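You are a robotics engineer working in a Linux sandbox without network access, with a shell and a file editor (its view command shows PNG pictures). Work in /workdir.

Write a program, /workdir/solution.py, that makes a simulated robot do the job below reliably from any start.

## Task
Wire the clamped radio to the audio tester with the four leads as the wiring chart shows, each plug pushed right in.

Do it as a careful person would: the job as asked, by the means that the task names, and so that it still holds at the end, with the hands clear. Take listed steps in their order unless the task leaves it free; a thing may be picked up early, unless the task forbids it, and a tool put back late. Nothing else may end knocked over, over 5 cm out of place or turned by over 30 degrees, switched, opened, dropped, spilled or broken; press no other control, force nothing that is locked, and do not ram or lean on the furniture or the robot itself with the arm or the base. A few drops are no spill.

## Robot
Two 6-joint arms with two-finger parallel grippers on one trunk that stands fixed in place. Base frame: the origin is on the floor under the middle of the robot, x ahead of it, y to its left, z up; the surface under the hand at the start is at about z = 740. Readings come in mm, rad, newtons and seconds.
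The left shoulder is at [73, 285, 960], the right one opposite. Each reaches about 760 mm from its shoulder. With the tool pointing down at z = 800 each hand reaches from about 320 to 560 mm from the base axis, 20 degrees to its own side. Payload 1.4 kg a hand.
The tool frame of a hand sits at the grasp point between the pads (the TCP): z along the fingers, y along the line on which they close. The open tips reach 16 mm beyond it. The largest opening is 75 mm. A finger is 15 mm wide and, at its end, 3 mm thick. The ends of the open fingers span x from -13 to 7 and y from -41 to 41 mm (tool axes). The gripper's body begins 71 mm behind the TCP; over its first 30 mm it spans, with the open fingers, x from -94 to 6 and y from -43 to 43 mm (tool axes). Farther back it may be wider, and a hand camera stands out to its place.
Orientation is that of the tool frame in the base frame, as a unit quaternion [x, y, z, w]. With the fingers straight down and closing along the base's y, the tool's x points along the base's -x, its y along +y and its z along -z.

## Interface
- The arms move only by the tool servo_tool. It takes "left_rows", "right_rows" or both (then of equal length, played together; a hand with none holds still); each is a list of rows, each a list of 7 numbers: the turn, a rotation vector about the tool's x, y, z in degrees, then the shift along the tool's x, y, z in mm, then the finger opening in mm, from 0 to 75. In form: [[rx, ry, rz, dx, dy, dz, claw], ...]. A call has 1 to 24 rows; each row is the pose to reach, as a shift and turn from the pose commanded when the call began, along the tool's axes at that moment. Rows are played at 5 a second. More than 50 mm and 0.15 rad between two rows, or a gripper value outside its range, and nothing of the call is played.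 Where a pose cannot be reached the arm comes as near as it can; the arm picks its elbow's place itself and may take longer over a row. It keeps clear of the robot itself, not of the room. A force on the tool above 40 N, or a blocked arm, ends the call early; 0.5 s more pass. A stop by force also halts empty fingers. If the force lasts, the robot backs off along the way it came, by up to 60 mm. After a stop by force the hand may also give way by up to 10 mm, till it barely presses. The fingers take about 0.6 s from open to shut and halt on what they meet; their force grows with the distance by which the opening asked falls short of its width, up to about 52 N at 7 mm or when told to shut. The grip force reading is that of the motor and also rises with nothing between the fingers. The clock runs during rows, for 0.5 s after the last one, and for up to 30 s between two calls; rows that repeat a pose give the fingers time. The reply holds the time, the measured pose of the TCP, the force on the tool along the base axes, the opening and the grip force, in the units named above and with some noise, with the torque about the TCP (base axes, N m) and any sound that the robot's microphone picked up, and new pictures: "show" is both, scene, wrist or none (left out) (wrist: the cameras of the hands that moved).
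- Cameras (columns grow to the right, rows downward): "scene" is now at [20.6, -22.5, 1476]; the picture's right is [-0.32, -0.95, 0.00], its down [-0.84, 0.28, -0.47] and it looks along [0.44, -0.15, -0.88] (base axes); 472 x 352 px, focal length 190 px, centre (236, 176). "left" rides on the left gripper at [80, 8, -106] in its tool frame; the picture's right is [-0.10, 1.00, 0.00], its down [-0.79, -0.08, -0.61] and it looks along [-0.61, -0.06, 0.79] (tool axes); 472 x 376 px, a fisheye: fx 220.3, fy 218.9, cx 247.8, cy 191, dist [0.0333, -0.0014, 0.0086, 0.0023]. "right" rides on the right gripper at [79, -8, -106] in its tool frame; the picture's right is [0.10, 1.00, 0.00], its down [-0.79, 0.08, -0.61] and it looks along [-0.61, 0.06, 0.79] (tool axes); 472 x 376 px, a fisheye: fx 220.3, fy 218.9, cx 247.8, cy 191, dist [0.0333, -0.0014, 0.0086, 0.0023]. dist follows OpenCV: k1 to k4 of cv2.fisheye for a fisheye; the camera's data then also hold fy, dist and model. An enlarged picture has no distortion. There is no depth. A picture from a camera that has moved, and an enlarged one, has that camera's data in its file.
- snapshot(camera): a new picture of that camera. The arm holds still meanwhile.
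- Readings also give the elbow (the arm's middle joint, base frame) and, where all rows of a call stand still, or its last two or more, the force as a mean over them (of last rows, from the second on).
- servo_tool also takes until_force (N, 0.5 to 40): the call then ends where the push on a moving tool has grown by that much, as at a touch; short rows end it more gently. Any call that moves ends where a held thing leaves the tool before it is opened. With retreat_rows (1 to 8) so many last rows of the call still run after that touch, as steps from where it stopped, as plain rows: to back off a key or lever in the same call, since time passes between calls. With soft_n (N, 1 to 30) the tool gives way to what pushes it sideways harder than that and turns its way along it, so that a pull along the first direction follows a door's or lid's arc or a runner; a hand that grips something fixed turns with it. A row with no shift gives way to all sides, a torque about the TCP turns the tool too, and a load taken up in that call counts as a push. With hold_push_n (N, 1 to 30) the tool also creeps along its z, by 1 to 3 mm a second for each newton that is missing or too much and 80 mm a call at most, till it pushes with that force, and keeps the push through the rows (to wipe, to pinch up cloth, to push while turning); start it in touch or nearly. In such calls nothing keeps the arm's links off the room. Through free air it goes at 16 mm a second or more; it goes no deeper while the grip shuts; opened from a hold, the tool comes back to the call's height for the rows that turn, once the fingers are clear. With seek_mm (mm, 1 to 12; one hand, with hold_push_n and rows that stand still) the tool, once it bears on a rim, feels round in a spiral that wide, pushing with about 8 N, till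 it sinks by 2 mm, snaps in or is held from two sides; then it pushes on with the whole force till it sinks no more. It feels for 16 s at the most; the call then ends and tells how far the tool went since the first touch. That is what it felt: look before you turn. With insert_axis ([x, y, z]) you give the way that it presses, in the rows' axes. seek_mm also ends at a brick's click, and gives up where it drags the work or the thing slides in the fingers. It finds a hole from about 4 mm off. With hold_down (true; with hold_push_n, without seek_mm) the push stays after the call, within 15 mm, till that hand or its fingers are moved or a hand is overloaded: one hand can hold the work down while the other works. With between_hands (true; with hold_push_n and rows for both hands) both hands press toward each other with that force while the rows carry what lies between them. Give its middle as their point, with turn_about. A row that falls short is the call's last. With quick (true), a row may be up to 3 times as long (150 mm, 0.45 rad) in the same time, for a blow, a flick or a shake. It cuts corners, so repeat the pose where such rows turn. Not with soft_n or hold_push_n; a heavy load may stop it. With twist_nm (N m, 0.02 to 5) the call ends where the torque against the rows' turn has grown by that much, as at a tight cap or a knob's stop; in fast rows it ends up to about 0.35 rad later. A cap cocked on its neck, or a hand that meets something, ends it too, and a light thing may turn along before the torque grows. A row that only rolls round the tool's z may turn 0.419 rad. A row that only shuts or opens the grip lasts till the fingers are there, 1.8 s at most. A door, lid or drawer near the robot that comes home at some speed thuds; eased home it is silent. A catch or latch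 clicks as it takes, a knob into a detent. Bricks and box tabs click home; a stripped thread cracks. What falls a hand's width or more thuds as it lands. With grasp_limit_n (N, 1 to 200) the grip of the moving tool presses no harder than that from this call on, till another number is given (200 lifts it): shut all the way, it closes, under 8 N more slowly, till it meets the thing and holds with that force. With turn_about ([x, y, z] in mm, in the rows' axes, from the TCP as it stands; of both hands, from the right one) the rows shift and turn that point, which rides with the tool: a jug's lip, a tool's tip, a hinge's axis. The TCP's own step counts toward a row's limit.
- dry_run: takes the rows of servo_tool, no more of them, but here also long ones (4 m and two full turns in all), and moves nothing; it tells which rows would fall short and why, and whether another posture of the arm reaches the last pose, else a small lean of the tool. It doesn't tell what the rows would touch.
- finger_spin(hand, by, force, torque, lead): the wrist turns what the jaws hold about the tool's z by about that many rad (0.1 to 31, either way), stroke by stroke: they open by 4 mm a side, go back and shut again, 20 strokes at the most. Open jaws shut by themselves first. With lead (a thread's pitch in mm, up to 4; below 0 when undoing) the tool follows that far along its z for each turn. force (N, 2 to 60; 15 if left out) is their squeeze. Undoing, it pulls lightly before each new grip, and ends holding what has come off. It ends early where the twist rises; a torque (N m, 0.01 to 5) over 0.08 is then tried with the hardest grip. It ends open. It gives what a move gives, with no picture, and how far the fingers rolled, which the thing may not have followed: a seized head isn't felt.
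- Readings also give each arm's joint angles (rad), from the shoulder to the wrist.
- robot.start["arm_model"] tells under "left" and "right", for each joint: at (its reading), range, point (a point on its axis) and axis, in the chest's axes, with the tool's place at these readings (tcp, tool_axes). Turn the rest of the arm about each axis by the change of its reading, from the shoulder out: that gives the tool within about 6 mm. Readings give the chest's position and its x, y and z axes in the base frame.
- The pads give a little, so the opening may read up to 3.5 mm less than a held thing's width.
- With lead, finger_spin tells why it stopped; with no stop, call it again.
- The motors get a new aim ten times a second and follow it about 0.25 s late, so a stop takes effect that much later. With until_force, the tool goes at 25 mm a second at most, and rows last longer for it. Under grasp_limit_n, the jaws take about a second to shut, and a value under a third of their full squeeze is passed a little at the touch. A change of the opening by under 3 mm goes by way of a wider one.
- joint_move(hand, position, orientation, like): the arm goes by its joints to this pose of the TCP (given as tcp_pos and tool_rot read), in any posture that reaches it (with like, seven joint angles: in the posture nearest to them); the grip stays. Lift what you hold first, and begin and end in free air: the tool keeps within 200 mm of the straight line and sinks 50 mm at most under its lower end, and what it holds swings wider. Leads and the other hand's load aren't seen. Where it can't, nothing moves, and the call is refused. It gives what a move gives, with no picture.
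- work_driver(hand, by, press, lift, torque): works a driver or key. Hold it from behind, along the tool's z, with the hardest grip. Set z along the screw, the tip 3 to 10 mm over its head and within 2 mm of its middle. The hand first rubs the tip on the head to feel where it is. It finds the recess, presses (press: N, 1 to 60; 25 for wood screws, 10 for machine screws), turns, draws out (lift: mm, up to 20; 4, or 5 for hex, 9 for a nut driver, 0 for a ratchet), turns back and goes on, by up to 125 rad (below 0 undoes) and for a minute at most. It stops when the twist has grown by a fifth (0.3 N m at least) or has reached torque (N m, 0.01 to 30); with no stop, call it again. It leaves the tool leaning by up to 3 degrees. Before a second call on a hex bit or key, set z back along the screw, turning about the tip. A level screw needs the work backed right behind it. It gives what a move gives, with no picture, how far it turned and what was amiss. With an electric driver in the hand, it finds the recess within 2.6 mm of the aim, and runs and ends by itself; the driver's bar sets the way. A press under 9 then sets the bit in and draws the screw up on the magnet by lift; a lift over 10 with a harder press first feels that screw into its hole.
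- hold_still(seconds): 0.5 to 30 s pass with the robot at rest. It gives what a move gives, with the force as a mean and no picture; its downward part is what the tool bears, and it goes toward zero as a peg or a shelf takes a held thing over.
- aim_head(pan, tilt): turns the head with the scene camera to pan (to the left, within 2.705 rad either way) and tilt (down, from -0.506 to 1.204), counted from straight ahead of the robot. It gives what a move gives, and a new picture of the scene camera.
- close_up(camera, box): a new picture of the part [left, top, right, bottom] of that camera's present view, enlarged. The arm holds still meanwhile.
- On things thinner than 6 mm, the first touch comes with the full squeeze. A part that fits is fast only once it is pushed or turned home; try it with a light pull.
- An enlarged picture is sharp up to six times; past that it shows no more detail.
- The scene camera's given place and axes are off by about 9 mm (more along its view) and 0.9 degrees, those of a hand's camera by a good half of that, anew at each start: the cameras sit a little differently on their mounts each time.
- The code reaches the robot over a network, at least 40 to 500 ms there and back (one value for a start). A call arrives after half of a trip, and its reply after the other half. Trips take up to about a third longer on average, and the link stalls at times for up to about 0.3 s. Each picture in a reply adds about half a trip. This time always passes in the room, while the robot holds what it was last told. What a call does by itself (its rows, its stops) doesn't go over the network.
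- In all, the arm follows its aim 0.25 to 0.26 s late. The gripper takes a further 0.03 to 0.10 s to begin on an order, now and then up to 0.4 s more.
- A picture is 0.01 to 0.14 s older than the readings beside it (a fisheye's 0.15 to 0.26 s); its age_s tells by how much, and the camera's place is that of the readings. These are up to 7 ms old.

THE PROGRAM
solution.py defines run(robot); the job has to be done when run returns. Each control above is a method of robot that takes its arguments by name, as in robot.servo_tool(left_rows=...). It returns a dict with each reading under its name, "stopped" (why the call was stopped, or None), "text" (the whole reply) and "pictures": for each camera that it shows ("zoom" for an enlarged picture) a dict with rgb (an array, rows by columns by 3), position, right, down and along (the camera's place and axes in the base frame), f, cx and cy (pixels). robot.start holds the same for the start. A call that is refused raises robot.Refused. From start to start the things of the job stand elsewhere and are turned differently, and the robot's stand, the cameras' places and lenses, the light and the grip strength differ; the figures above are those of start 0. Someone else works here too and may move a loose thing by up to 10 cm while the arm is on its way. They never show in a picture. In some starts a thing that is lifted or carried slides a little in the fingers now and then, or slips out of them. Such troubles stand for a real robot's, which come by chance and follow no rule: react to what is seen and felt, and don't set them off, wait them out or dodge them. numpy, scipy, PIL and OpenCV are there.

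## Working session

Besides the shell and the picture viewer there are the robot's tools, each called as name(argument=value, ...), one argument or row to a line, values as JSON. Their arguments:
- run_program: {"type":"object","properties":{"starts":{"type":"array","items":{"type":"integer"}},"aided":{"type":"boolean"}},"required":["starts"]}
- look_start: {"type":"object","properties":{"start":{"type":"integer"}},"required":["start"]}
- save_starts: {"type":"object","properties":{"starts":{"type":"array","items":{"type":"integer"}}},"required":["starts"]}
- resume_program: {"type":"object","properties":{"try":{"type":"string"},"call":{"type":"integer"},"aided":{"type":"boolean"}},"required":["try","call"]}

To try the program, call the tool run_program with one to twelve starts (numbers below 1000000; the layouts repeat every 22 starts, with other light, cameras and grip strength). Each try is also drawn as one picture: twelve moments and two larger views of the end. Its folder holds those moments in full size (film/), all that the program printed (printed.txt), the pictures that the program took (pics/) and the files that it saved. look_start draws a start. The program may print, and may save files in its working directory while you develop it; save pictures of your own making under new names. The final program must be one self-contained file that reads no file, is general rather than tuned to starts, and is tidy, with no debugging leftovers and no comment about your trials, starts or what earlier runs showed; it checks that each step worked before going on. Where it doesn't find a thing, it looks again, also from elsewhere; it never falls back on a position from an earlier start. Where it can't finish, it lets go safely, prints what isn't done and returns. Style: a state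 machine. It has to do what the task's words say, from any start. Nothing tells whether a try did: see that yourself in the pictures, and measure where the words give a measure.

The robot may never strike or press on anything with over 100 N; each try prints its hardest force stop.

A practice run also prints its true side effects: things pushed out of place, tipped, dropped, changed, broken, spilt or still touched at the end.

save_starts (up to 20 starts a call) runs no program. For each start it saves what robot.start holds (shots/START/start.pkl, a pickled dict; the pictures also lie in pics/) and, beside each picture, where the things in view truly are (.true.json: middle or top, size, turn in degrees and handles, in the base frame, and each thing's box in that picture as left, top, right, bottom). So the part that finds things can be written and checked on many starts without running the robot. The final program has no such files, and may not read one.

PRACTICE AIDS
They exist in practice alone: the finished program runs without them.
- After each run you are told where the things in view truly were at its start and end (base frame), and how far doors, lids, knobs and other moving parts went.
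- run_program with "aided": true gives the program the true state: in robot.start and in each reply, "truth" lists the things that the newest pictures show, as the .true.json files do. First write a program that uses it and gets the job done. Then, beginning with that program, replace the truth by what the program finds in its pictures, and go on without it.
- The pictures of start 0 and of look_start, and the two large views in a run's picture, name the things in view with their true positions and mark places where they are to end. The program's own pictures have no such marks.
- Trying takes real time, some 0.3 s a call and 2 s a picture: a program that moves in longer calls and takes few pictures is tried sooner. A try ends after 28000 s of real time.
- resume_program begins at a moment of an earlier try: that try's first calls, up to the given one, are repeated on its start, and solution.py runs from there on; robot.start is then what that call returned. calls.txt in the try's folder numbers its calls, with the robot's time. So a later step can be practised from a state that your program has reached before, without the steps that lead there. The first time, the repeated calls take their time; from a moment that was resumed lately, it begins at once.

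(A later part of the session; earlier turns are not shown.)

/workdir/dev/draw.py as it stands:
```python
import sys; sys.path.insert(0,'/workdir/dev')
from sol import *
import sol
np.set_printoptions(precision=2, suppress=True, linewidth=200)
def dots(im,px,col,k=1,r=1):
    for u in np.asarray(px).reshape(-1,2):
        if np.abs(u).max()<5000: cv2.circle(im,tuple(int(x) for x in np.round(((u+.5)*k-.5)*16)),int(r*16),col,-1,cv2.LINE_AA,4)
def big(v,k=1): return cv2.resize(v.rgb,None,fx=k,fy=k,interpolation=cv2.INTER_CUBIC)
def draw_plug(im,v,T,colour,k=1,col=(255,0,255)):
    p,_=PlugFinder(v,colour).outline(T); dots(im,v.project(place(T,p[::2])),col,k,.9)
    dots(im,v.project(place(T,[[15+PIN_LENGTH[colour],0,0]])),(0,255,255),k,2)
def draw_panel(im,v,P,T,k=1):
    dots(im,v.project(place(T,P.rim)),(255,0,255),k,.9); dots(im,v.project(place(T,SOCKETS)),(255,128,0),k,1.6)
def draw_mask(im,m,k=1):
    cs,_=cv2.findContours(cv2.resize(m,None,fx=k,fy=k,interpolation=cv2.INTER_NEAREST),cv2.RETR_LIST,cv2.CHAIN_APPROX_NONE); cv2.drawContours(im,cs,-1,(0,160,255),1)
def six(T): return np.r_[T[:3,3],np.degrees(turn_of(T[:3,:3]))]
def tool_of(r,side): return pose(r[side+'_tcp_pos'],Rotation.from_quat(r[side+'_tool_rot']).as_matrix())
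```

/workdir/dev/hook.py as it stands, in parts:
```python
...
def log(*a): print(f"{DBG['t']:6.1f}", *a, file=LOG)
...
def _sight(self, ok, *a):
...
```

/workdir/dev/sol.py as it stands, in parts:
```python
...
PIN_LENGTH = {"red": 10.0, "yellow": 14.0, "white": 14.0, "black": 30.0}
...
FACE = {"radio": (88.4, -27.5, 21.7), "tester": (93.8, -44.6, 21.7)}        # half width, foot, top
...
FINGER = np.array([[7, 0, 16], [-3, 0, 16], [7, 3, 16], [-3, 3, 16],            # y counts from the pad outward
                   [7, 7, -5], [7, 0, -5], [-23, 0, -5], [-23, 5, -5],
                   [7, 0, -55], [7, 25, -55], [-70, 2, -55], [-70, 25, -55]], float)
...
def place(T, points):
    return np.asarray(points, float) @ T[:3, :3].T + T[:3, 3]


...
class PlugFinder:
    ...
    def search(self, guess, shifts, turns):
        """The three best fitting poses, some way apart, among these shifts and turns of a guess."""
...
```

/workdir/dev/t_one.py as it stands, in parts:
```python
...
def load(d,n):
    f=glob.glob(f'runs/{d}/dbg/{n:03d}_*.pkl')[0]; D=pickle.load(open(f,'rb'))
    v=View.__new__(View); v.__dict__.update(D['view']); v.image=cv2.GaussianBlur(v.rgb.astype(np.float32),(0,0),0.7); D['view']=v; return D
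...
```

```bash
cd /workdir; cat > dev/t_fing.py <<'E'
from t_track import *
import re
rows=[]
for d in sorted(sum((glob.glob(f'/workdir/runs/{b}_start*') for b in sys.argv[1:]),[])):
    last=None; state=''
    for l in open(d+'/log.txt'):
        m=re.search(r'\[(\d+)\] miss \[(.*?)\] tilt \[(.*?)\] true (\S+) (\S+) (\S+) yaw (\S+) tilt (\S+)',l)
        if m: last=m
        if l.strip().endswith('PUSH'): state='P'
        if state=='P' and (l.strip().endswith('RELEASE') or l.strip().endswith('BACK_OFF')):
            state=''
            p=pickle.load(open(f'{d}/dbg/{int(last.group(1)):03d}_sight.pkl','rb'))
            pts=np.vstack([np.linspace(FINGER[a],FINGER[b],30) for a,b in ((1,6),(6,10),(0,1))]); pts=np.vstack([(pts+[0,p['gap']/2,0])*[1,s,1] for s in (1,-1)])
            f=place(inv(p['T'])@p['tool'],pts); f=f[f[:,2]<FACE[p['name']][2]+2]
            x=float(last.group(4)); face=462 if x<465 else 512
            full={'black':447,'red':437,'white':439,'yellow':439}[p['colour']]+(50 if x>465 else 0)
            rows.append((d[-12:],last.group(1),p['colour'],l.split()[-1],round(-f[:,0].max(),1),x-full,round(float(last.group(2).split()[0])-PIN_LENGTH[p['colour']],1)))
R=[r for r in rows if r[3]=='RELEASE']
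for lo,hi in ((-9,0),(0,1),(1,2),(2,3),(3,4),(4,6),(6,9),(9,30)):
    A=np.array([r[5] for r in R if lo<=r[4]<hi])
    if len(A): print('finger gap',lo,hi,len(A),'true short mean %.2f min %.0f'%(A.mean(),A.min()), 'n<=-2:',(A<=-2).sum())
for r in rows:
    if r[4]<2 or r[5]<=-2 and r[5]>-8: print(*r)
E
cd dev; python3 t_fing.py 029 030 031 034; cd ..; awk '$2>=608 && $2<=616' runs/034_start350/calls.txt
```

```text
finger gap -9 0 3 true short mean -1.00 min -2 n<=-2: 1
finger gap 0 1 6 true short mean 0.00 min 0 n<=-2: 0
finger gap 1 2 3 true short mean 0.00 min 0 n<=-2: 0
finger gap 2 3 11 true short mean -0.09 min -1 n<=-2: 0
finger gap 3 4 20 true short mean 0.00 min 0 n<=-2: 0
finger gap 4 6 57 true short mean -0.16 min -2 n<=-2: 1
finger gap 6 9 172 true short mean -0.21 min -1 n<=-2: 0
finger gap 9 30 112 true short mean -0.19 min -2 n<=-2: 1
029_start163 92 black RELEASE 0.3 0.0 2.6
029_start304 23 white RELEASE 11.1 -2.0 -0.8
029_start307 89 black RELEASE -1.0 -1.0 4.5
030_start310 94 black RELEASE 1.2 0.0 1.2
030_start310 109 black RELEASE 0.8 0.0 1.4
031_start320 120 black RELEASE 1.7 0.0 1.8
031_start327 120 black RELEASE -0.4 0.0 3.5
031_start329 123 black BACK_OFF 7.3 -3.0 -0.8
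031_start331 134 black RELEASE 0.3 0.0 1.7
034_start332 94 black RELEASE 0.4 0.0 1.0
034_start332 112 black BACK_OFF -0.8 -7.0 0.1
034_start332 122 black BACK_OFF -1.1 -5.0 -1.1
034_start332 132 black RELEASE -1.0 -2.0 4.8
034_start339 138 black BACK_OFF 3.5 -4.0 -1.4
034_start349 87 black RELEASE 1.5 0.0 2.2
034_start350 144 black BACK_OFF 9.4 -3.0 -2.3
034_start350 159 black BACK_OFF 9.0 -3.0 -2.4
034_start350 173 black BACK_OFF 10.1 -2.0 -2.7
034_start350 206 black BACK_OFF 8.8 -3.0 -1.4
034_start350 220 black BACK_OFF 5.9 -3.0 -1.6
034_start350 248 black RELEASE 4.8 -2.0 0.0
034_start351 80 red RELEASE 0.7 0.0 1.2
034_start351 95 black RELEASE 0.7 0.0 1.4
408 608.1 s servo_tool
409 608.2 s close_up
410 611.3 s servo_tool
411 611.4 s close_up
412 615.1 s servo_tool
413 615.2 s close_up
```

```bash
cd /workdir; wc -l dev/parts/*.py; cat dev/parts/70_machine.py
```

```text
   49 dev/parts/00_head.py
   85 dev/parts/10_geometry.py
  162 dev/parts/20_view.py
  193 dev/parts/30_scene.py
   73 dev/parts/35_chart.py
  164 dev/parts/40_plug.py
  112 dev/parts/45_panel.py
  231 dev/parts/50_arm.py
  323 dev/parts/60_plan.py
  503 dev/parts/70_machine.py
 1895 total
# ---------------------------------------------------------------- the state machine

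class State(Enum):
    SURVEY = auto()
    LEARN = auto()
    READ_CHART = auto()
    CHOOSE = auto()
    LOOK_AGAIN = auto()
    INSPECT = auto()
    TUG = auto()
    APPROACH = auto()
    GRASP = auto()
    RELAY = auto()
    CARRY = auto()
    LINE_UP = auto()
    ENTER = auto()
    PUSH = auto()
    BACK_OFF = auto()
    RELEASE = auto()
    RECOVER = auto()
    FINISH = auto()
    DONE = auto()


class Wiring:
    """Each state is the method of its name, which gives the next state."""
    HEAD_POSES = ((-0.2, 1.0), (0.1, 0.9), (-0.4, 0.9), (-0.2, 0.75))          # pan, tilt
    ROUNDS = 70
    SEARCH = ((0, 0), (0, 1.8), (0, -1.8), (0, 0), (1.8, 0), (-1.8, 0), (0, 0), (0, 3.4), (0, -3.4))        # left, up

    def __init__(self, robot):
        self.robot = robot
        self.arms = [Arm(robot, side) for side in ("right", "left")]
        self.work = self.planner = self.job = None
        self.end = None                             # the colour and the unit that are being worked on
        self.scene = None                           # the head's newest view
        self.scene_offset = np.zeros(3)             # from the head's map to the hands'
        self.plug = None                            # the lying plug, as the hand's camera sees it
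        self.grip = self.first_grip = None          # the held plug in the tool frame: now, and as the fingers shut
        self.seen = self.miss = None                # the panel, and the pin's tip in its socket, at the last sight
        self.rounds = self.snaps = self.blanks = 0

    def run(self):
        state = State.SURVEY
        while state is not State.DONE:
            try:
                state = getattr(self, state.name.lower())()
            except (Interrupted, self.robot.Refused, ValueError, IndexError) as trouble:
                print(f"{state.name}: {trouble}")
                self.rounds += 1
                if state is State.FINISH:
                    return
                state = State.RECOVER if self.rounds <= self.ROUNDS + 2 else State.FINISH

    # ---- helpers

    def turn_head(self):
        """Aims the head at the bench, another way after each look that was in vain."""
        pan, tilt = self.HEAD_POSES[self.blanks % len(self.HEAD_POSES)]
        self.scene = View(self.robot.aim_head(pan=pan, tilt=tilt)["pictures"]["scene"])

    def scene_zoom(self, points):
        box = self.scene.frame(np.asarray(points) - self.scene_offset)
        return View(self.robot.close_up(camera="scene", box=box)["pictures"]["zoom"], self.scene_offset, self.scene.mat)

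    def park(self, arm):
        if apart(arm.tool, arm.forward(arm.rest)[0])[0] > 30:
            arm.climb()
            arm.swing(*([arm.rest] if self.work is None else self.work.route(arm, arm.rest)))

    def arrive(self, arm, T, opening):
        """Brings the empty hand to T from above."""
        arm.climb()
        top = arm.angles(arm.within_reach(at_height(T, max(T[2, 3], TRAVEL_Z))))
        arm.swing(*self.work.route(arm, top), opening=opening)
        arm.go(T)

    def lay_down(self, arm, spot):
        """Lowers the held plug onto the mat at `spot` and lets go of it."""
        tool = arm.within_reach(spot @ inv(self.grip))
        arm.travel(arm.within_reach(at_height(tool, max(tool[2, 3] + 35, arm.aim[2, 3]))))
        arm.go(shifted(tool, [0, 0, 18]))
        arm.touch_down(tool)
        arm.grip(OPEN + 6)
        self.grip = None

    def sight(self, reach=8):
        """Looks at the held plug and the panel. `miss` is where its tip is: depth in the socket, left, up."""
        arm, colour, name = self.job.arm, self.job.colour, self.job.unit
        panel, plug = self.work.panels[name], arm.tool @ self.grip
        half, foot, top = FACE[name]
        y = SOCKETS[self.work.sockets[name][colour], 1]
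        window = corners([0], np.clip([y - 112, y + 112], -half - 6, half + 6), [-32, top + 8])
        body = cuboid(plug, -PLUG_HALF, PLUG_HALF)
        view = arm.look(np.vstack([place(self.seen, window), cuboid(plug, -PLUG_HALF - 6, PLUG_HALF + 6)]))
        pin = cuboid(plug, (15, -4, -4), (15 + PIN_LENGTH[colour], 4, 4))
        seen = panel.track(view, view.cover(*arm.fingers(), body, pin, margin=3), self.seen, reach)
        if seen is None:
            return None
        self.seen = seen
        tip = place(inv(seen @ self.work.in_socket(colour, name)) @ plug, [PLUG_HALF[0] + PIN_LENGTH[colour], 0, 0])
        self.miss = tip - [PLUG_HALF[0], 0, 0]
        return view

    @property
    def aside(self):
        """Where to aim, from the middle of the hole: somewhere else after each miss, and high with the long pin, which dips."""
        return np.add(self.SEARCH[self.work.misses[self.end] % len(self.SEARCH)], (0, 1.2 * (self.job.colour == "black")))

    @property
    def holds_plug(self):
        return abs(self.job.arm.gap - PLUG_GAP) < 1.2

    @property
    def snapped(self):
        return self.job.arm.heard["snap"] > self.snaps

    def tool_at(self, depth, aside=(0, 0)):
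        """Where the tool must be, by the last sight, for the pin's tip to be at this depth in line with the socket."""
        socket = self.work.in_socket(self.job.colour, self.job.unit, PIN_LENGTH[self.job.colour] - depth)
        return self.seen @ socket @ pose([0, *aside]) @ inv(self.grip)

    def pushing(self, tool, force):
        return self.job.arm.pressing(tool, (tool @ self.grip)[:3, 3], force * self.seen[:3, 0])

    def measure_grip(self):
        """Finds the plug in the fingers, tipped down to stand out against the mat, and checks that it can be pushed home."""
        arm, colour = self.job.arm, self.job.colour
        spot = pose(self.work.socket(colour, self.job.unit, PIN_LENGTH[colour] + 70)[:3, 3] + [0, 0, CARRY_Z - SOCKET_Z])
        tools = [spot @ pose(rotation=turn([0, share * self.job.hold.lean, 0])) @ inv(self.grip) for share in (0.8, 0.6, 0.4, 0.2)]
        arm.travel(next((T for T in tools if arm.reaches(T)), tools[-1]))
        view = arm.look(cuboid(arm.tool @ self.grip, -PLUG_HALF - 10, PLUG_HALF + [PIN_LENGTH[colour] + 6, 10, 10]))
        plug = PlugFinder(view, colour).in_hand(arm.tool @ self.first_grip)
        if plug is None or not self.holds_plug:
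            raise Interrupted("the plug is not seen in the fingers")
        self.grip = inv(arm.tool) @ plug
        fingers = place(inv(self.grip), arm.points(arm.gap))
        if fingers[fingers[:, 2] < 27, 0].max() > PLUG_HALF[0] - 1:
            raise Interrupted("the plug sits too far back in the fingers")

    # ---- states

    def survey(self):
        """Folds the arms away and finds the bench and both rows of sockets."""
        self.scene_offset = np.zeros(3)
        for arm in self.arms:
            arm.opening = OPEN
            self.park(arm)
        self.turn_head()
        bench = find_bench(self.scene)
        if bench is None:
            raise Interrupted("the bench is not seen")
        panels = []
        for guess in find_units(self.scene_zoom(bench.part(0, 520, 0, 1)), bench):
            view = self.scene_zoom(cuboid(guess, (-30, -135, -45), (20, 135, 35)))
            holes = find_holes(view, guess)
            if holes is not None:
                row = view.on_level(holes, SOCKET_Z)
                panels.append(level_pose(row.mean(0), np.arctan2(*(row[0] - row[3])[1::-1]) - np.pi / 2))
        if len(panels) != 2:
            raise Interrupted("the radio and the tester are not both seen")
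        self.work = Workplace(bench, {name: Panel(name, T) for name, T in zip(UNITS, panels)})
        return State.LEARN

    def calibrate(self, arm):
        """Finds where the hand's camera truly sits, from the fingertips against the mat."""
        side, bench = np.sign(arm.pivots[0, 1]), self.work.bench
        y = np.clip(100 * side, bench.right + 150, bench.left - 150)
        for back, inward in product((150, 110), (0, 50, -35, 110)):
            if arm.camera_offset is None:
                self.arrive(arm, pose([self.work.face_x - back, y - side * inward, TRAVEL_Z - 20], leaning(0.0)), 55)
                view = arm.look(place(arm.tool, corners([7], [-45, 45], [-15, 35])))
                arm.camera_offset = camera_offset(view, arm.tool, arm.gap)
        if arm.camera_offset is None:
            raise Interrupted("the fingertips are not seen")

    def learn(self):
        """Looks at both panels from close by, and shifts the head's map to where the hand finds them."""
        arm, shifts = self.arms[0], []
        self.calibrate(arm)
        for panel in self.work.panels.values():
            rough = panel.pose
            for back, up in ((70, 72), (80, 90), (100, 95), (60, 105)):
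                tool = panel.pose @ pose([-back, 0, up], leaning(0.7))
                arm.travel(tool, 75)
                view = arm.look(cuboid(panel.pose, (0, -120, -62), (0, 120, 36)))
                seen = panel.learn(view, view.cover(*arm.fingers(), margin=2))
                if seen is not None:
                    away = panel.pose[:3, :3] @ seen[:3, :3].T @ (seen[:3, 3] - arm.tool[:3, 3])
                    panel.pose = pose([*(arm.tool[:3, 3] + away)[:2], SOCKET_Z], panel.pose[:3, :3])
                    shifts.append(panel.pose[:3, 3] - rough[:3, 3])
                    break
            else:
                raise Interrupted(f"the {panel.name}'s sockets are not made out")
        self.scene_offset = np.mean(shifts, 0)
        self.work.bench = self.work.bench.moved(self.scene_offset)
        for turned in np.linspace(-0.6, -1.1, 6):
            joints = np.r_[turned, arm.FOLDED[1:]]
            if self.work.clearance(arm, arm.forward(joints)[0]) > 52:
                arm.rest = joints
        arm.opening = OPEN
        self.park(arm)
        return State.READ_CHART

    def read_chart(self):
        """Matches the words on the chart to the labels over the sockets."""
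        behind = self.work.panels["radio"].pose
        for low, high in (((200, -480, 20), (340, 200, 300)), ((150, -600, 0), (400, 300, 350)),
                          ((220, -380, 40), (320, 100, 260))):
            view = self.scene_zoom(cuboid(behind, low, high))
            frame = chart_frame(view)
            if frame is None:
                continue
            to_pixels, drop = frame
            rim = to_pixels(corners([-0.85, 1.85], [min(0, drop) - 0.4, max(0, drop) + 0.4], [0])[:, :2])
            words = read_chart(self.scene_zoom(view.origin + 800 * view.ray(rim)))
            sockets = words and {name: match_sockets(words, panel) for name, panel in self.work.panels.items()}
            if sockets and all(sockets.values()):
                self.work.sockets = sockets
                return State.CHOOSE
        raise Interrupted("the wiring chart cannot be read")

    def observe(self):
        bench = self.work.bench
        views = [self.scene_zoom(bench.part(*part)) for part in ((0, 300, 0, 0.52), (0, 300, 0.48, 1))]
        if any(("black", name) not in self.work.seated for name in UNITS) or self.work.failures:
            views.append(self.scene_zoom(bench.part(230, 560, 0, 0.52)))
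        hands = [place(arm.tool, arm.points(arm.gap)) for arm in self.arms]
        return Layout(views, bench, [cuboid(*solid) for solid in self.work.solids()] + hands)

    def choose(self):
        """Looks over the bench with the hands out of the way, and picks the next step."""
        self.end = None
        for arm in self.arms:
            self.park(arm)
        self.rounds += 1
        if self.rounds > self.ROUNDS:
            return State.FINISH
        if len(self.work.seated) == len(ENDS) or any(arm.heard["pop"] for arm in self.arms):
            return State.INSPECT
        self.planner = Planner(self.work, self.observe(), self.arms)
        self.job = self.planner.choose()
        if self.job is None:
            return State.LOOK_AGAIN
        self.end, self.miss = (self.job.colour, self.job.unit), None
        self.calibrate(self.job.arm)
        return State.TUG if isinstance(self.job, Tug) else State.APPROACH

    def look_again(self):
        """With no step found, forgets what was ruled out and turns the head for another view."""
        self.blanks += 1
        if self.blanks > 3 * len(self.HEAD_POSES):
            print("Looking again did not help.")
            return State.FINISH
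        if self.work is None or not self.work.sockets:
            return State.SURVEY
        self.work.phantoms, self.work.fumbles = [], Counter()
        self.turn_head()
        return State.CHOOSE

    def presence(self, colour, name):
        """How well the head sees a plug of this colour in its socket, from 0 to 1."""
        T = self.work.socket(colour, name)
        view = self.scene_zoom(cuboid(T, (-110, -70, -10), (40, 70, 10)))
        fill = colour_maps(view.image, view.mat, 0.7)[colour].astype(np.float32)
        body = corners(np.arange(-12, 13, 4), [-4, 0, 4], [4])
        shifts = corners(np.arange(-12, 13, 2), np.arange(-12, 13, 2), [0])
        return pick(fill, view.project(place(T, body + shifts[:, None]))).mean(1).max()

    def inspect(self):
        """At the end, and when a plug was heard coming out: looks which plugs are still in their sockets."""
        for arm in self.arms:
            arm.heard["pop"] = 0
        self.work.seated = {end for end in self.work.seated if self.presence(*end) > 0.5}
        return State.FINISH if len(self.work.seated) == len(ENDS) else State.CHOOSE

    def find_cable(self, pinch):
        """The pinching pose, moved onto the cable as the hand's camera sees it."""
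        tips = place(pinch, [2, 0, 14])
        points = tips + corners(np.arange(-40, 41.0), np.arange(-40, 41.0), [0])
        view = self.job.arm.look(points)
        fill = colour_maps(view.image, view.mat)[self.job.colour] * (view.cover(*self.job.arm.fingers(), margin=6) == 0)
        points = points[pick(fill.astype(np.float32), view.project(points)) > 0.5]
        if len(points) < 60:
            raise Interrupted("the cable is not seen")
        return shifted(pinch, (cable_pose(points, tips)[:3, 3] - tips) * [1, 1, 0])

    def tug(self):
        """Pinches a cable gently and draws its plug to a better place."""
        arm = self.job.arm
        self.arrive(arm, shifted(self.job.tool, [0, 0, HOVER]), PINCH_OPEN)
        pinch = self.find_cable(self.job.tool)
        arm.go(shifted(pinch, [0, 0, 20]))
        arm.touch_down(pinch)
        arm.play([shifted(arm.aim, [0, 0, -4])] * 2, 10)
        arm.grip(PINCHED)
        if arm.squeeze < 0.6 or arm.gap > 9:
            raise Interrupted("no cable is between the fingers")
        raised = shifted(arm.tool, [0, 0, 14])
        arm.go(raised, shifted(raised, self.job.pull), shifted(raised, self.job.pull - [0, 0, 8]), stride=15)
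        arm.go(arm.aim, shifted(arm.aim, [0, 0, 15]), opening=OPEN, stride=5)
        self.work.fumbles[self.end] = 0
        self.work.failures[self.end] += 1
        self.work.setbacks.append(self.job)
        return State.CHOOSE

    def find_plug(self, guess, radius):
        arm, reach = self.job.arm, [radius + 24, radius + 16, 8]
        finder = PlugFinder(arm.look(cuboid(guess, np.negative(reach), reach)), self.job.colour)
        plug = finder.on_bench(guess, radius)
        return plug if plug is not None and (radius < 20 or finder.has_cable(plug)) else None

    def approach(self):
        """Finds the plug with the hand's camera, and plans anew if it does not lie as the head saw it."""
        job = self.job
        self.arrive(job.arm, shifted(job.tool, [0, 0, HOVER]), OPEN)
        self.work.fumbles[self.end] += 1
        self.plug = self.find_plug(job.plug, 44)
        if self.plug is None:
            self.work.phantoms.append(job)
            raise Interrupted("the plug is not seen from close by")
        moved = norm((self.plug - job.plug)[:2, 3]) > 28
        lying = level_pose([*(self.plug if moved else job.plug)[:2, 3], PLUG_Z], heading(self.plug))
        if moved or apart(lying, job.plug)[1] > 0.25:
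            job = self.planner.job(*self.end, lying, [job.arm])
        if job is None:
            raise Interrupted("the plug cannot be gripped as it lies")
        self.job = self.planner.squared(job, np.arctan2(self.plug[2, 1], self.plug[2, 2]))
        return State.GRASP

    def grasp(self):
        """Lowers the fingers around the plug, each step corrected by a picture, and shuts them.

        A finger may meet the mat or a cable early, so the leeway grows with each step that was meant to be the last."""
        arm, hold, plug, lows = self.job.arm, self.job.hold.pose, self.plug, 0
        for step in range(9):
            off = place(inv(level_pose(plug[:3, 3], heading(plug))), arm.tool[:3, 3]) - hold[:3, 3] + [0, 0, 0.7]
            if (np.abs(off) < np.array([3, 4.5, 3]) + np.clip(lows - 1, 0, 2) * np.array([1.5, 0.75, 2.2])).all():
                break
            if step == 8 or lows == 5:
                raise Interrupted("the fingers do not get down to the plug")
            height = 0 if (np.abs(off) < [9, 5 + step / 3, 30]).all() else 19
            lows += height == 0
            yaw = heading(plug if off[2] > 10 else arm.tool @ inv(hold))
            target = arm.leading(shifted(level_pose(plug[:3, 3], yaw) @ hold, [0, 0, height]))
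            if height:
                arm.go(target, stride=12)
            else:
                arm.go(target, stride=5, until_force=18)
            found = self.find_plug(plug, 12)
            plug = plug if found is None else found
        held = inv(arm.tool) @ plug
        along, across = unit(held[:3, 0] * [1, 0, 1]), [0, np.sign(held[1, 1]), 0]
        arm.grip(0, grasp_limit_n=10)
        arm.go(shifted(arm.aim, [0, 0, 10]), stride=4, grasp_limit_n=200)
        if not self.holds_plug:
            raise Interrupted("the fingers did not shut on the plug alone")
        self.grip = self.first_grip = pose(held[:3, 3] * [1, 0, 1], np.column_stack([along, across, np.cross(along, across)]))
        self.seen = self.work.panels[self.job.unit].pose
        self.lift(arm, plug)
        return State.CARRY if self.job.spot is None else State.RELAY

    def lift(self, arm, plug):
        """Draws the plug back from under cables that its pin would hook, and raises it clear of the units."""
        back = shifted(arm.aim, -(8 + PIN_LENGTH[self.job.colour]) * plug[:3, 0])
        if self.work.clearance(arm, back) < 2 or not arm.reaches(back, shifted(back, [0, 0, 70])):
            back = arm.aim
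        away = min(0.0, self.work.face_x - 75 - (back @ self.grip)[0, 3])
        arm.go(back, shifted(back, [0.3 * away, 0, 25]), shifted(back, [away, 0, CARRY_Z - PLUG_Z - 10]), stride=20)

    def relay(self):
        self.lay_down(self.job.arm, self.job.spot)
        self.work.fumbles[self.end] = 0
        return State.CHOOSE

    def carry(self):
        """Brings the plug before its socket, and finds both; from higher up if the fingers hide too much of the panel."""
        arm = self.job.arm
        self.measure_grip()
        self.work.fumbles[self.end], self.snaps = 0, arm.heard["snap"]
        arm.go(self.work.socket(*self.end, PIN_LENGTH[self.job.colour] + 32) @ inv(self.grip))
        before = arm.aim
        for offset in ((0, 0, 0), (0, 0, 16), (0, 0, 45), (0, 25, 30), (0, -25, 30)):
            if any(offset):
                arm.go(arm.within_reach(shifted(before, offset)))
            if self.sight(44):
                return State.LINE_UP
        raise Interrupted("the panel is not recognised")

    def line_up(self):
        """Nears the socket in steps, each corrected by a picture, till the tip is just before the hole."""
        arm, aside = self.job.arm, self.aside
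        for _ in range(6):
            gap, off = -self.miss[0], norm(self.miss[1:] - aside)
            if 2 < gap < 10 and off < 2:
                break
            arm.go(arm.leading(self.tool_at(-15 if gap > 22 else -6, aside)), stride=5)
            if not self.sight() and not self.sight(24):
                raise Interrupted("the panel was lost from view")
        if norm(self.miss[1:] - aside) > 7 or self.miss[0] < -22:
            raise Interrupted("something holds the plug back")
        return State.ENTER

    def enter(self):
        """Sets the pin into the hole with a light push."""
        arm, depth = self.job.arm, max(4, PIN_LENGTH[self.job.colour] - 16)
        aim = arm.leading(self.tool_at(depth, self.aside))
        arm.play(through(arm.aim, aim, stride=3) + through(aim, self.pushing(aim, 3.5), stride=10))
        self.sight()
        landed = self.miss[0] > depth - 8 and min(norm(self.miss[1:]), norm(self.miss[1:] - self.aside)) < 2.8 + depth / 15
        return State.PUSH if landed or self.snapped else State.BACK_OFF

    def press(self, force, dip=0.0):
        """Pushes the plug toward home in one swell of force, its nose tipped down by `dip`.

        Tells whether the force ebbed as gently as it rose."""
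        arm, home = self.job.arm, self.tool_at(PIN_LENGTH[self.job.colour])
        tipped = home @ self.grip @ pose(rotation=turn([0, dip, 0])) @ inv(self.grip)
        swell = [self.pushing(tipped, share * force) for share in (0.25, 0.5, 0.75, 1)]
        try:
            arm.play(through(arm.aim, *swell, stride=30) + through(*[swell[-1]] * 3, swell[1], home, stride=48))
        except Interrupted as stop:
            if "blocked" not in str(stop):
                raise
            return False
        return True

    def push(self):
        """Pushes till the plug snaps in, tipping it each way in turn if it binds; then presses it right home and checks that."""
        length, way = PIN_LENGTH[self.job.colour], -1 if self.job.colour == "black" else 1
        for force, dip in ((19, 0.0), (22, 0.07), (22, -0.06), (25, 0.13), (25, -0.12)):
            self.press(force, way * dip)
            seen = self.sight()
            if self.snapped or seen and (self.miss[0] < 3 or norm(self.miss[1:]) > 3 + self.miss[0] / 7):
                break
        if not self.snapped:
            return State.BACK_OFF
        for force in (19, 19, 21):
            gentle = self.press(force, way * dip)
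            seen = self.sight()
            if gentle and self.miss[0] > length - 2:
                break
        if seen and self.miss[0] < length - 4.5:
            return State.BACK_OFF
        self.work.seated.add(self.end)
        return State.RELEASE

    def withdraw(self):
        """Draws the pin straight out of the socket, or away from the panel."""
        arm = self.job.arm
        back = -(max(self.miss[0], 0) + 18) * self.seen[:3, 0]
        arm.go(arm.tool, shifted(arm.tool, back), stride=12)
        self.miss = None

    def back_off(self):
        """After a miss, begins anew; after every third one, with a new grip."""
        self.withdraw()
        self.work.misses[self.end] += 1
        if self.work.misses[self.end] % 3 == 0:
            raise Interrupted("the plug does not go in")
        return State.CARRY

    def release(self):
        arm = self.job.arm
        arm.play(straight(arm.aim, arm.tool))
        self.grip = None
        arm.grip(OPEN)
        arm.go(arm.aim @ pose([0, 0, -35]), stride=12)
        return State.CHOOSE

    def recover(self):
        """Lays down what is still held, and counts the failure against its end."""
        if self.work is None or not self.work.sockets:
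            return State.LOOK_AGAIN
        if self.end is None:
            return State.CHOOSE
        arm = self.job.arm
        self.work.failures[self.end] += 1
        self.work.setbacks.append(self.job)
        try:
            if self.grip is not None and arm.gap > 10:
                if self.miss is not None and self.miss[0] > -8:
                    self.withdraw()
                self.lay_down(arm, self.planner.spare_spot(*self.end, arm.tool @ self.grip))
        finally:
            self.grip = None
        arm.grip(OPEN, grasp_limit_n=200)
        return State.CHOOSE

    def finish(self):
        """Takes the hands away and tells what is not done."""
        for colour, name in ENDS:
            if self.work is None or (colour, name) not in self.work.seated:
                print(f"Not done: the {colour} lead is not in the {name}.")
        for arm in self.arms:
            if arm.opening < OPEN:
                arm.grip(OPEN)
            self.park(arm)
        return State.DONE


def run(robot):
    Wiring(robot).run()
```

```bash
cd /workdir; cat dev/parts/00_head.py dev/parts/50_arm.py
```

```text
"""Wire the clamped radio to the audio tester as the wiring chart shows.

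Lengths are in mm and angles in rad. A pose is a 4 x 4 matrix in the base frame. A plug's frame sits in the
middle of its body with x along the pin; a panel's frame sits in the middle of its row of sockets with x into
the unit.
"""
import re
from collections import Counter
from dataclasses import dataclass, replace
from enum import Enum, auto
from itertools import combinations, islice, product

import cv2
import numpy as np
from numpy.linalg import inv, norm
from scipy.optimize import linear_sum_assignment
from scipy.spatial.transform import Rotation

BENCH_Z = 740.0
MAT_RGB = (112.0, 150.0, 112.0)
COLOURS = ("red", "yellow", "white", "black")
UNITS = ("radio", "tester")
ENDS = tuple(product(COLOURS, UNITS))

PLUG_HALF = np.array([15.0, 7.5, 7.5])
PLUG_ROUNDING = 2.5
PLUG_Z = BENCH_Z + PLUG_HALF[2]
GLINT = {"red": 0.15, "yellow": 0.15, "white": 0.05, "black": 0.3}          # of the outline, lost to reflections
PIN_LENGTH = {"red": 10.0, "yellow": 14.0, "white": 14.0, "black": 30.0}
PIN_RADIUS = {"red": 2.75, "yellow": 1.75, "white": 1.75, "black": 3.15}
PIN_SHEEN = 1.4                                                             # rounding of the long pin's visible outline

SOCKETS = np.array([[0.0, y, 0.0] for y in (63, 21, -21, -63)])
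SOCKET_Z = BENCH_Z + 46.0
LABEL_Z = 14.3
FACE = {"radio": (88.4, -27.5, 21.7), "tester": (93.8, -44.6, 21.7)}        # half width, foot, top
HOUSING = {"radio": ((-4, -101, -46), (175, 101, 27)), "tester": ((0, -95, -46), (141, 95, 23))}

FINGER = np.array([[7, 0, 16], [-3, 0, 16], [7, 3, 16], [-3, 3, 16],            # y counts from the pad outward
                   [7, 7, -5], [7, 0, -5], [-23, 0, -5], [-23, 5, -5],
                   [7, 0, -55], [7, 25, -55], [-70, 2, -55], [-70, 25, -55]], float)
FINGER_TIP = np.array([6.5, 1.5, 15.5])

OPEN, PINCH_OPEN = 27.0, 34.0               # the fingers' opening around a plug and around a cable
PLUG_GAP = 14.1                             # the opening that the fingers read when shut on a plug
PINCHED = 3.0                               # the opening that holds a cable without crushing it
LEAST_LEAN = 0.3                            # of the hand, for it to clear the panel while pushing a plug in
HOVER = 60.0                                # above a lying plug, for the first look at it
CARRY_Z, TRAVEL_Z = BENCH_Z + 80, BENCH_Z + 135
# ---------------------------------------------------------------- arms

class Interrupted(Exception):
    """A move ended early, or has no way."""


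class Arm:
    """One arm. Its joints are soft, so the pose that it aims at and the pose that it reads are kept apart."""
    JOINTS = [0, 1, 3, 4, 5, 6]
    STIFFNESS = np.array([80e3, 80e3, 80e3, 10e3, 10e3, 10e3])          # N mm per rad
    FRICTION = np.array([3.5, 10, 5, 6.5, 4.5, 5]) / 1000               # by so much a joint trails its aim
    WORKING = np.array([0.3, 0.5, 1.5, 1.0, 1.57, 0.0])
    FOLDED = np.array([-0.5, -0.5, 2.2, 1.2, 1.57, 0.0])

    def __init__(self, robot, side):
        self.robot, self.side = robot, side
        model, chest = robot.start["arm_model"][side], np.array(robot.start["chest position"])
        self.zero, self.limits = np.array(model["at"])[self.JOINTS], np.array(model["range"])[self.JOINTS]
        self.pivots, self.axes = np.array(model["point"])[self.JOINTS] + chest, unit(model["axis"])[self.JOINTS]
        self.zero_pose = pose(model["tcp"] + chest, Rotation.from_matrix(np.array(model["tool_axes"]).T).as_matrix())
        self._read(robot.start)
        self.aim, self.opening = self.tool, float(np.clip(self.gap, 0, 75))
        self.lens, self.lens_tool = View(robot.start["pictures"][side]), self.tool
        self.camera_offset = None
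        self.rest = self.FOLDED.copy()
        self.lag, self.unsure = np.zeros(6), True
        self.heard = Counter()

    def _read(self, reply):
        side = self.side
        self.tool = pose(reply[f"{side}_tcp_pos"], Rotation.from_quat(reply[f"{side}_tool_rot"]).as_matrix())
        self.joints = np.array(reply[f"{side}_joint angles"])[self.JOINTS]
        self.gap, self.squeeze = reply[f"{side}_finger_gap"], reply[f"{side}_grasp_force"]

    def _call(self, control, **arguments):
        reply = control(**arguments)
        self.heard.update(re.findall(r"\w+", str(reply.get("heard"))))
        return reply

    def forward(self, joints):
        """The tool's pose at these joint angles, and its Jacobian."""
        T, pivots, axes = np.eye(4), [], []
        for pivot, axis, angle in zip(self.pivots, self.axes, joints - self.zero):
            pivots.append(place(T, pivot))
            axes.append(T[:3, :3] @ axis)
            rotation = turn(axis * angle)
            T = T @ pose(pivot - rotation @ pivot, rotation)
        T = T @ self.zero_pose
        return T, np.vstack([np.cross(axes, T[:3, 3] - np.array(pivots)).T, np.transpose(axes)])

    def solve(self, T, margin=0.0):
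        """Joint angles that reach T and keep `margin` from their limits and from a straight elbow, or None."""
        low, high = self.limits[:, 0] + margin, self.limits[:, 1] - margin
        low[2] = 0.3 + 3 * margin
        joints, weights = self.WORKING, np.array([1, 1, 1, 200, 200, 200])
        for _ in range(30):
            there, jacobian = self.forward(joints)
            error = weights * np.r_[T[:3, 3] - there[:3, 3], turn_of(T[:3, :3] @ there[:3, :3].T)]
            if norm(error) < 0.05:
                return joints
            jacobian = jacobian * weights[:, None]
            step = np.linalg.solve(jacobian.T @ jacobian + 4 * np.eye(6), jacobian.T @ error)
            joints = np.clip(joints + step * min(1, 0.5 / np.abs(step).max()), low, high)
        return None

    def reaches(self, *poses):
        return all(self.solve(T, 0.1) is not None for T in poses)

    def within_reach(self, T):
        """T, drawn toward the shoulder where the arm cannot reach it as it is."""
        inward = unit((self.pivots[0] - T[:3, 3]) * [1, 1, 0])
        poses = [shifted(T, step * inward) for step in (0, 20, 40, 70)]
        return next((X for X in poses if self.solve(X) is not None), poses[-1])

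    def unsteadiness(self, T):
        """How prone the arm is to sway at T, with its elbow near straight or its wrist bent far sideways."""
        joints = self.angles(T)
        return ramp(joints[2], 1.0, 0.6) + 0.18 * ramp(abs(joints[4] - np.pi / 2), 0.42, 0.55)

    def points(self, gap):
        """Points that fill the fingers, the gripper's body, the camera and the wrist, in the tool frame."""
        fingers = [lattice([np.interp(z, [-55, 16], [-70, -3]), 0, z], [7, np.interp(z, [-55, -5, 16], [25, 7, 3]), z])
                   for z in np.linspace(-66, 16, 9)]
        finger = np.vstack(fingers) + [0, gap / 2, 0]
        camera = place(inv(self.lens_tool), self.lens.origin) + [5, 0, -6]
        return np.vstack([finger, finger * [1, -1, 1], lattice([-94, -43, -101], [6, 43, -71]),
                          lattice(camera - 22, camera + 22), lattice([-85, -48, -240], [5, 48, -101], 30)])

    def play(self, poses, opening=None, **options):
        """Aims at these poses in turn, and tells whether it got through. A stop not asked for raises Interrupted."""
        self.opening = self.opening if opening is None else float(opening)
        for first in range(0, len(poses), 24):
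            part = poses[first:first + 24]
            steps = [inv(self.aim) @ T for T in part]
            rows = [np.r_[np.degrees(turn_of(D[:3, :3])), D[:3, 3], self.opening].tolist() for D in steps]
            reply = self._call(self.robot.servo_tool, **{f"{self.side}_rows": rows}, **options)
            self._read(reply)
            self.aim = self.tool if reply["stopped"] else part[-1]
            if reply["stopped"]:
                self.unsure = True
                if "until_force" not in options:
                    raise Interrupted(reply["stopped"])
                return False
        return True

    def turns(self, A, B):
        """How far the joints turn to take the tool from A to B, both near where it is."""
        weights = np.array([1, 1, 1, 200, 200, 200])
        way = np.r_[B[:3, 3] - A[:3, 3], turn_of(B[:3, :3] @ A[:3, :3].T)]
        return np.linalg.lstsq(self.forward(self.joints)[1] * weights[:, None], way * weights, rcond=0.01)[0]

    def turned(self, T, turns):
        """T carried along with the tool when the joints turn so far."""
        return self.forward(self.joints + turns)[0] @ inv(self.forward(self.joints)[0]) @ T

    def glide(self, poses, opening=None, **options):
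        """Plays poses that end in free air. Where the tool comes to rest tells anew where the robot truly aims."""
        way = [self.aim] + poses
        if not self.play(poses, opening, **options):
            return
        for A, B in list(zip(way, way[1:]))[-4:]:
            self.lag = np.clip(self.lag + self.turns(A, B), -self.FRICTION, self.FRICTION)
        surprise = self.lag - self.turns(self.tool, self.aim)
        if not self.unsure and apart(way[0], way[-1])[0] < 55:
            surprise = 0.5 * np.clip(surprise, -0.012, 0.012)
        self.aim, self.unsure = self.turned(self.aim, surprise), False

    def go(self, *poses, opening=None, stride=30.0, **options):
        self.glide(through(self.aim, *poses, stride=stride), opening, **options)

    def grip(self, opening, **options):
        self.play([self.aim] * 2, opening, **options)

    def touch_down(self, T):
        """Lowers the hand from above T till it bears on the mat; a stop well above T comes from the joints' friction."""
        for _ in range(4):
            self.play(straight(self.aim, shifted(T, [0, 0, -24]), 4), until_force=4)
            if self.tool[2, 3] < T[2, 3] + 6.5:
                break

    def arc(self, postures, count):
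        """The tool's poses while the joints turn evenly from here through these postures."""
        start = self.solve(self.aim)
        postures = [self.joints if start is None else start, *postures]
        return [self.forward(q)[0] for a, b in zip(postures, postures[1:]) for q in np.linspace(a, b, count)]

    def swing(self, *postures, opening=None):
        way, stops = self.arc(postures, 200), [self.aim]
        for T, following in zip(way, way[1:]):
            if (np.array(apart(stops[-1], following)) > (40, 0.12)).any():
                stops.append(T)
        self.glide(through(*stops, way[-1], stride=49), opening)

    def travel(self, T, opening=None):
        """Goes to T in a straight line if the arm can follow one, else by its joints."""
        if all(self.solve(X) is not None for X in straight(self.aim, T)):
            self.go(T, opening=opening)
        else:
            self.swing(self.angles(T), opening=opening)

    def climb(self):
        """Lifts a low hand to the travelling height."""
        if self.tool[2, 3] < TRAVEL_Z - 15:
            self.go(self.within_reach(at_height(self.aim, TRAVEL_Z)))

    def angles(self, T):
        joints = self.solve(T)
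        if joints is None:
            raise Interrupted("out of reach")
        return joints

    def leading(self, T):
        """The aim that brings the tool to T although its joints stick."""
        return self.turned(T, self.FRICTION * np.clip(self.turns(self.tool, T) / 0.004, -1, 1))

    def pressing(self, T, point, force):
        """The aim that bends the joints just so that the tool, held at T, bears on `point` with this force."""
        joints = self.angles(T)
        torques = self.forward(joints)[1].T @ np.r_[force, np.cross(point - T[:3, 3], force)]
        return self.forward(np.clip(joints + torques / self.STIFFNESS, *self.limits.T))[0]

    def look(self, points):
        """An enlarged picture of these points from the hand's camera, once the arm has stopped swaying."""
        offset = np.zeros(3) if self.camera_offset is None else self.camera_offset
        for attempt in range(4):
            if attempt:
                self._read(self._call(self.robot.hold_still, seconds=attempt))
            box = self.lens.frame(place(self.lens_tool, place(inv(self.tool), points) - offset))
            picture = self._call(self.robot.close_up, camera=self.side, box=box)["pictures"]["zoom"]
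            sway = picture["position"] - place(self.tool @ inv(self.lens_tool), self.lens.origin)
            self.tool = shifted(self.tool, sway)
            if norm(sway) < 1:
                break
        return View(picture, self.tool[:3, :3] @ offset, self.lens.mat)

    def fingers(self):
        return finger_bodies(self.tool, self.gap)


def leaning(lean):
    """The tool's axes in a plug's frame: fingers down, and tipped toward the pin by `lean`."""
    return turn([0, -lean, 0]) @ np.diag([-1.0, 1.0, -1.0])


@dataclass(frozen=True)
class Hold:
    """A way to grip a plug; with `backward` the hand is turned round, which serves only for moving the plug."""
    lean: float
    roll: float = 0.0
    backward: bool = False

    @property
    def cost(self):
        return (abs(self.lean - 0.58) + abs(self.roll)) / 0.44 + self.backward

    @property
    def pushes(self):
        return self.lean > LEAST_LEAN and not self.backward

    @property
    def upright(self):
        return replace(self, roll=0.0)

    @property
    def pose(self):
        """The tool's pose in the plug's frame: above cables on the mat, and short of the plug's front."""
        axes = leaning(self.lean)
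        heel, toe = axes @ FINGER[0], axes @ FINGER[1]
        ahead = min(4.0, 8.5 - 24.5 * np.tan(0.75 - self.lean)) if self.pushes else 4.0
        return (pose(rotation=turn([self.roll, 0, 0]) @ turn([0, 0, np.pi * self.backward]))
                @ pose([ahead - toe[0], 0, 4.3 - PLUG_HALF[2] - heel[2]], axes))
```

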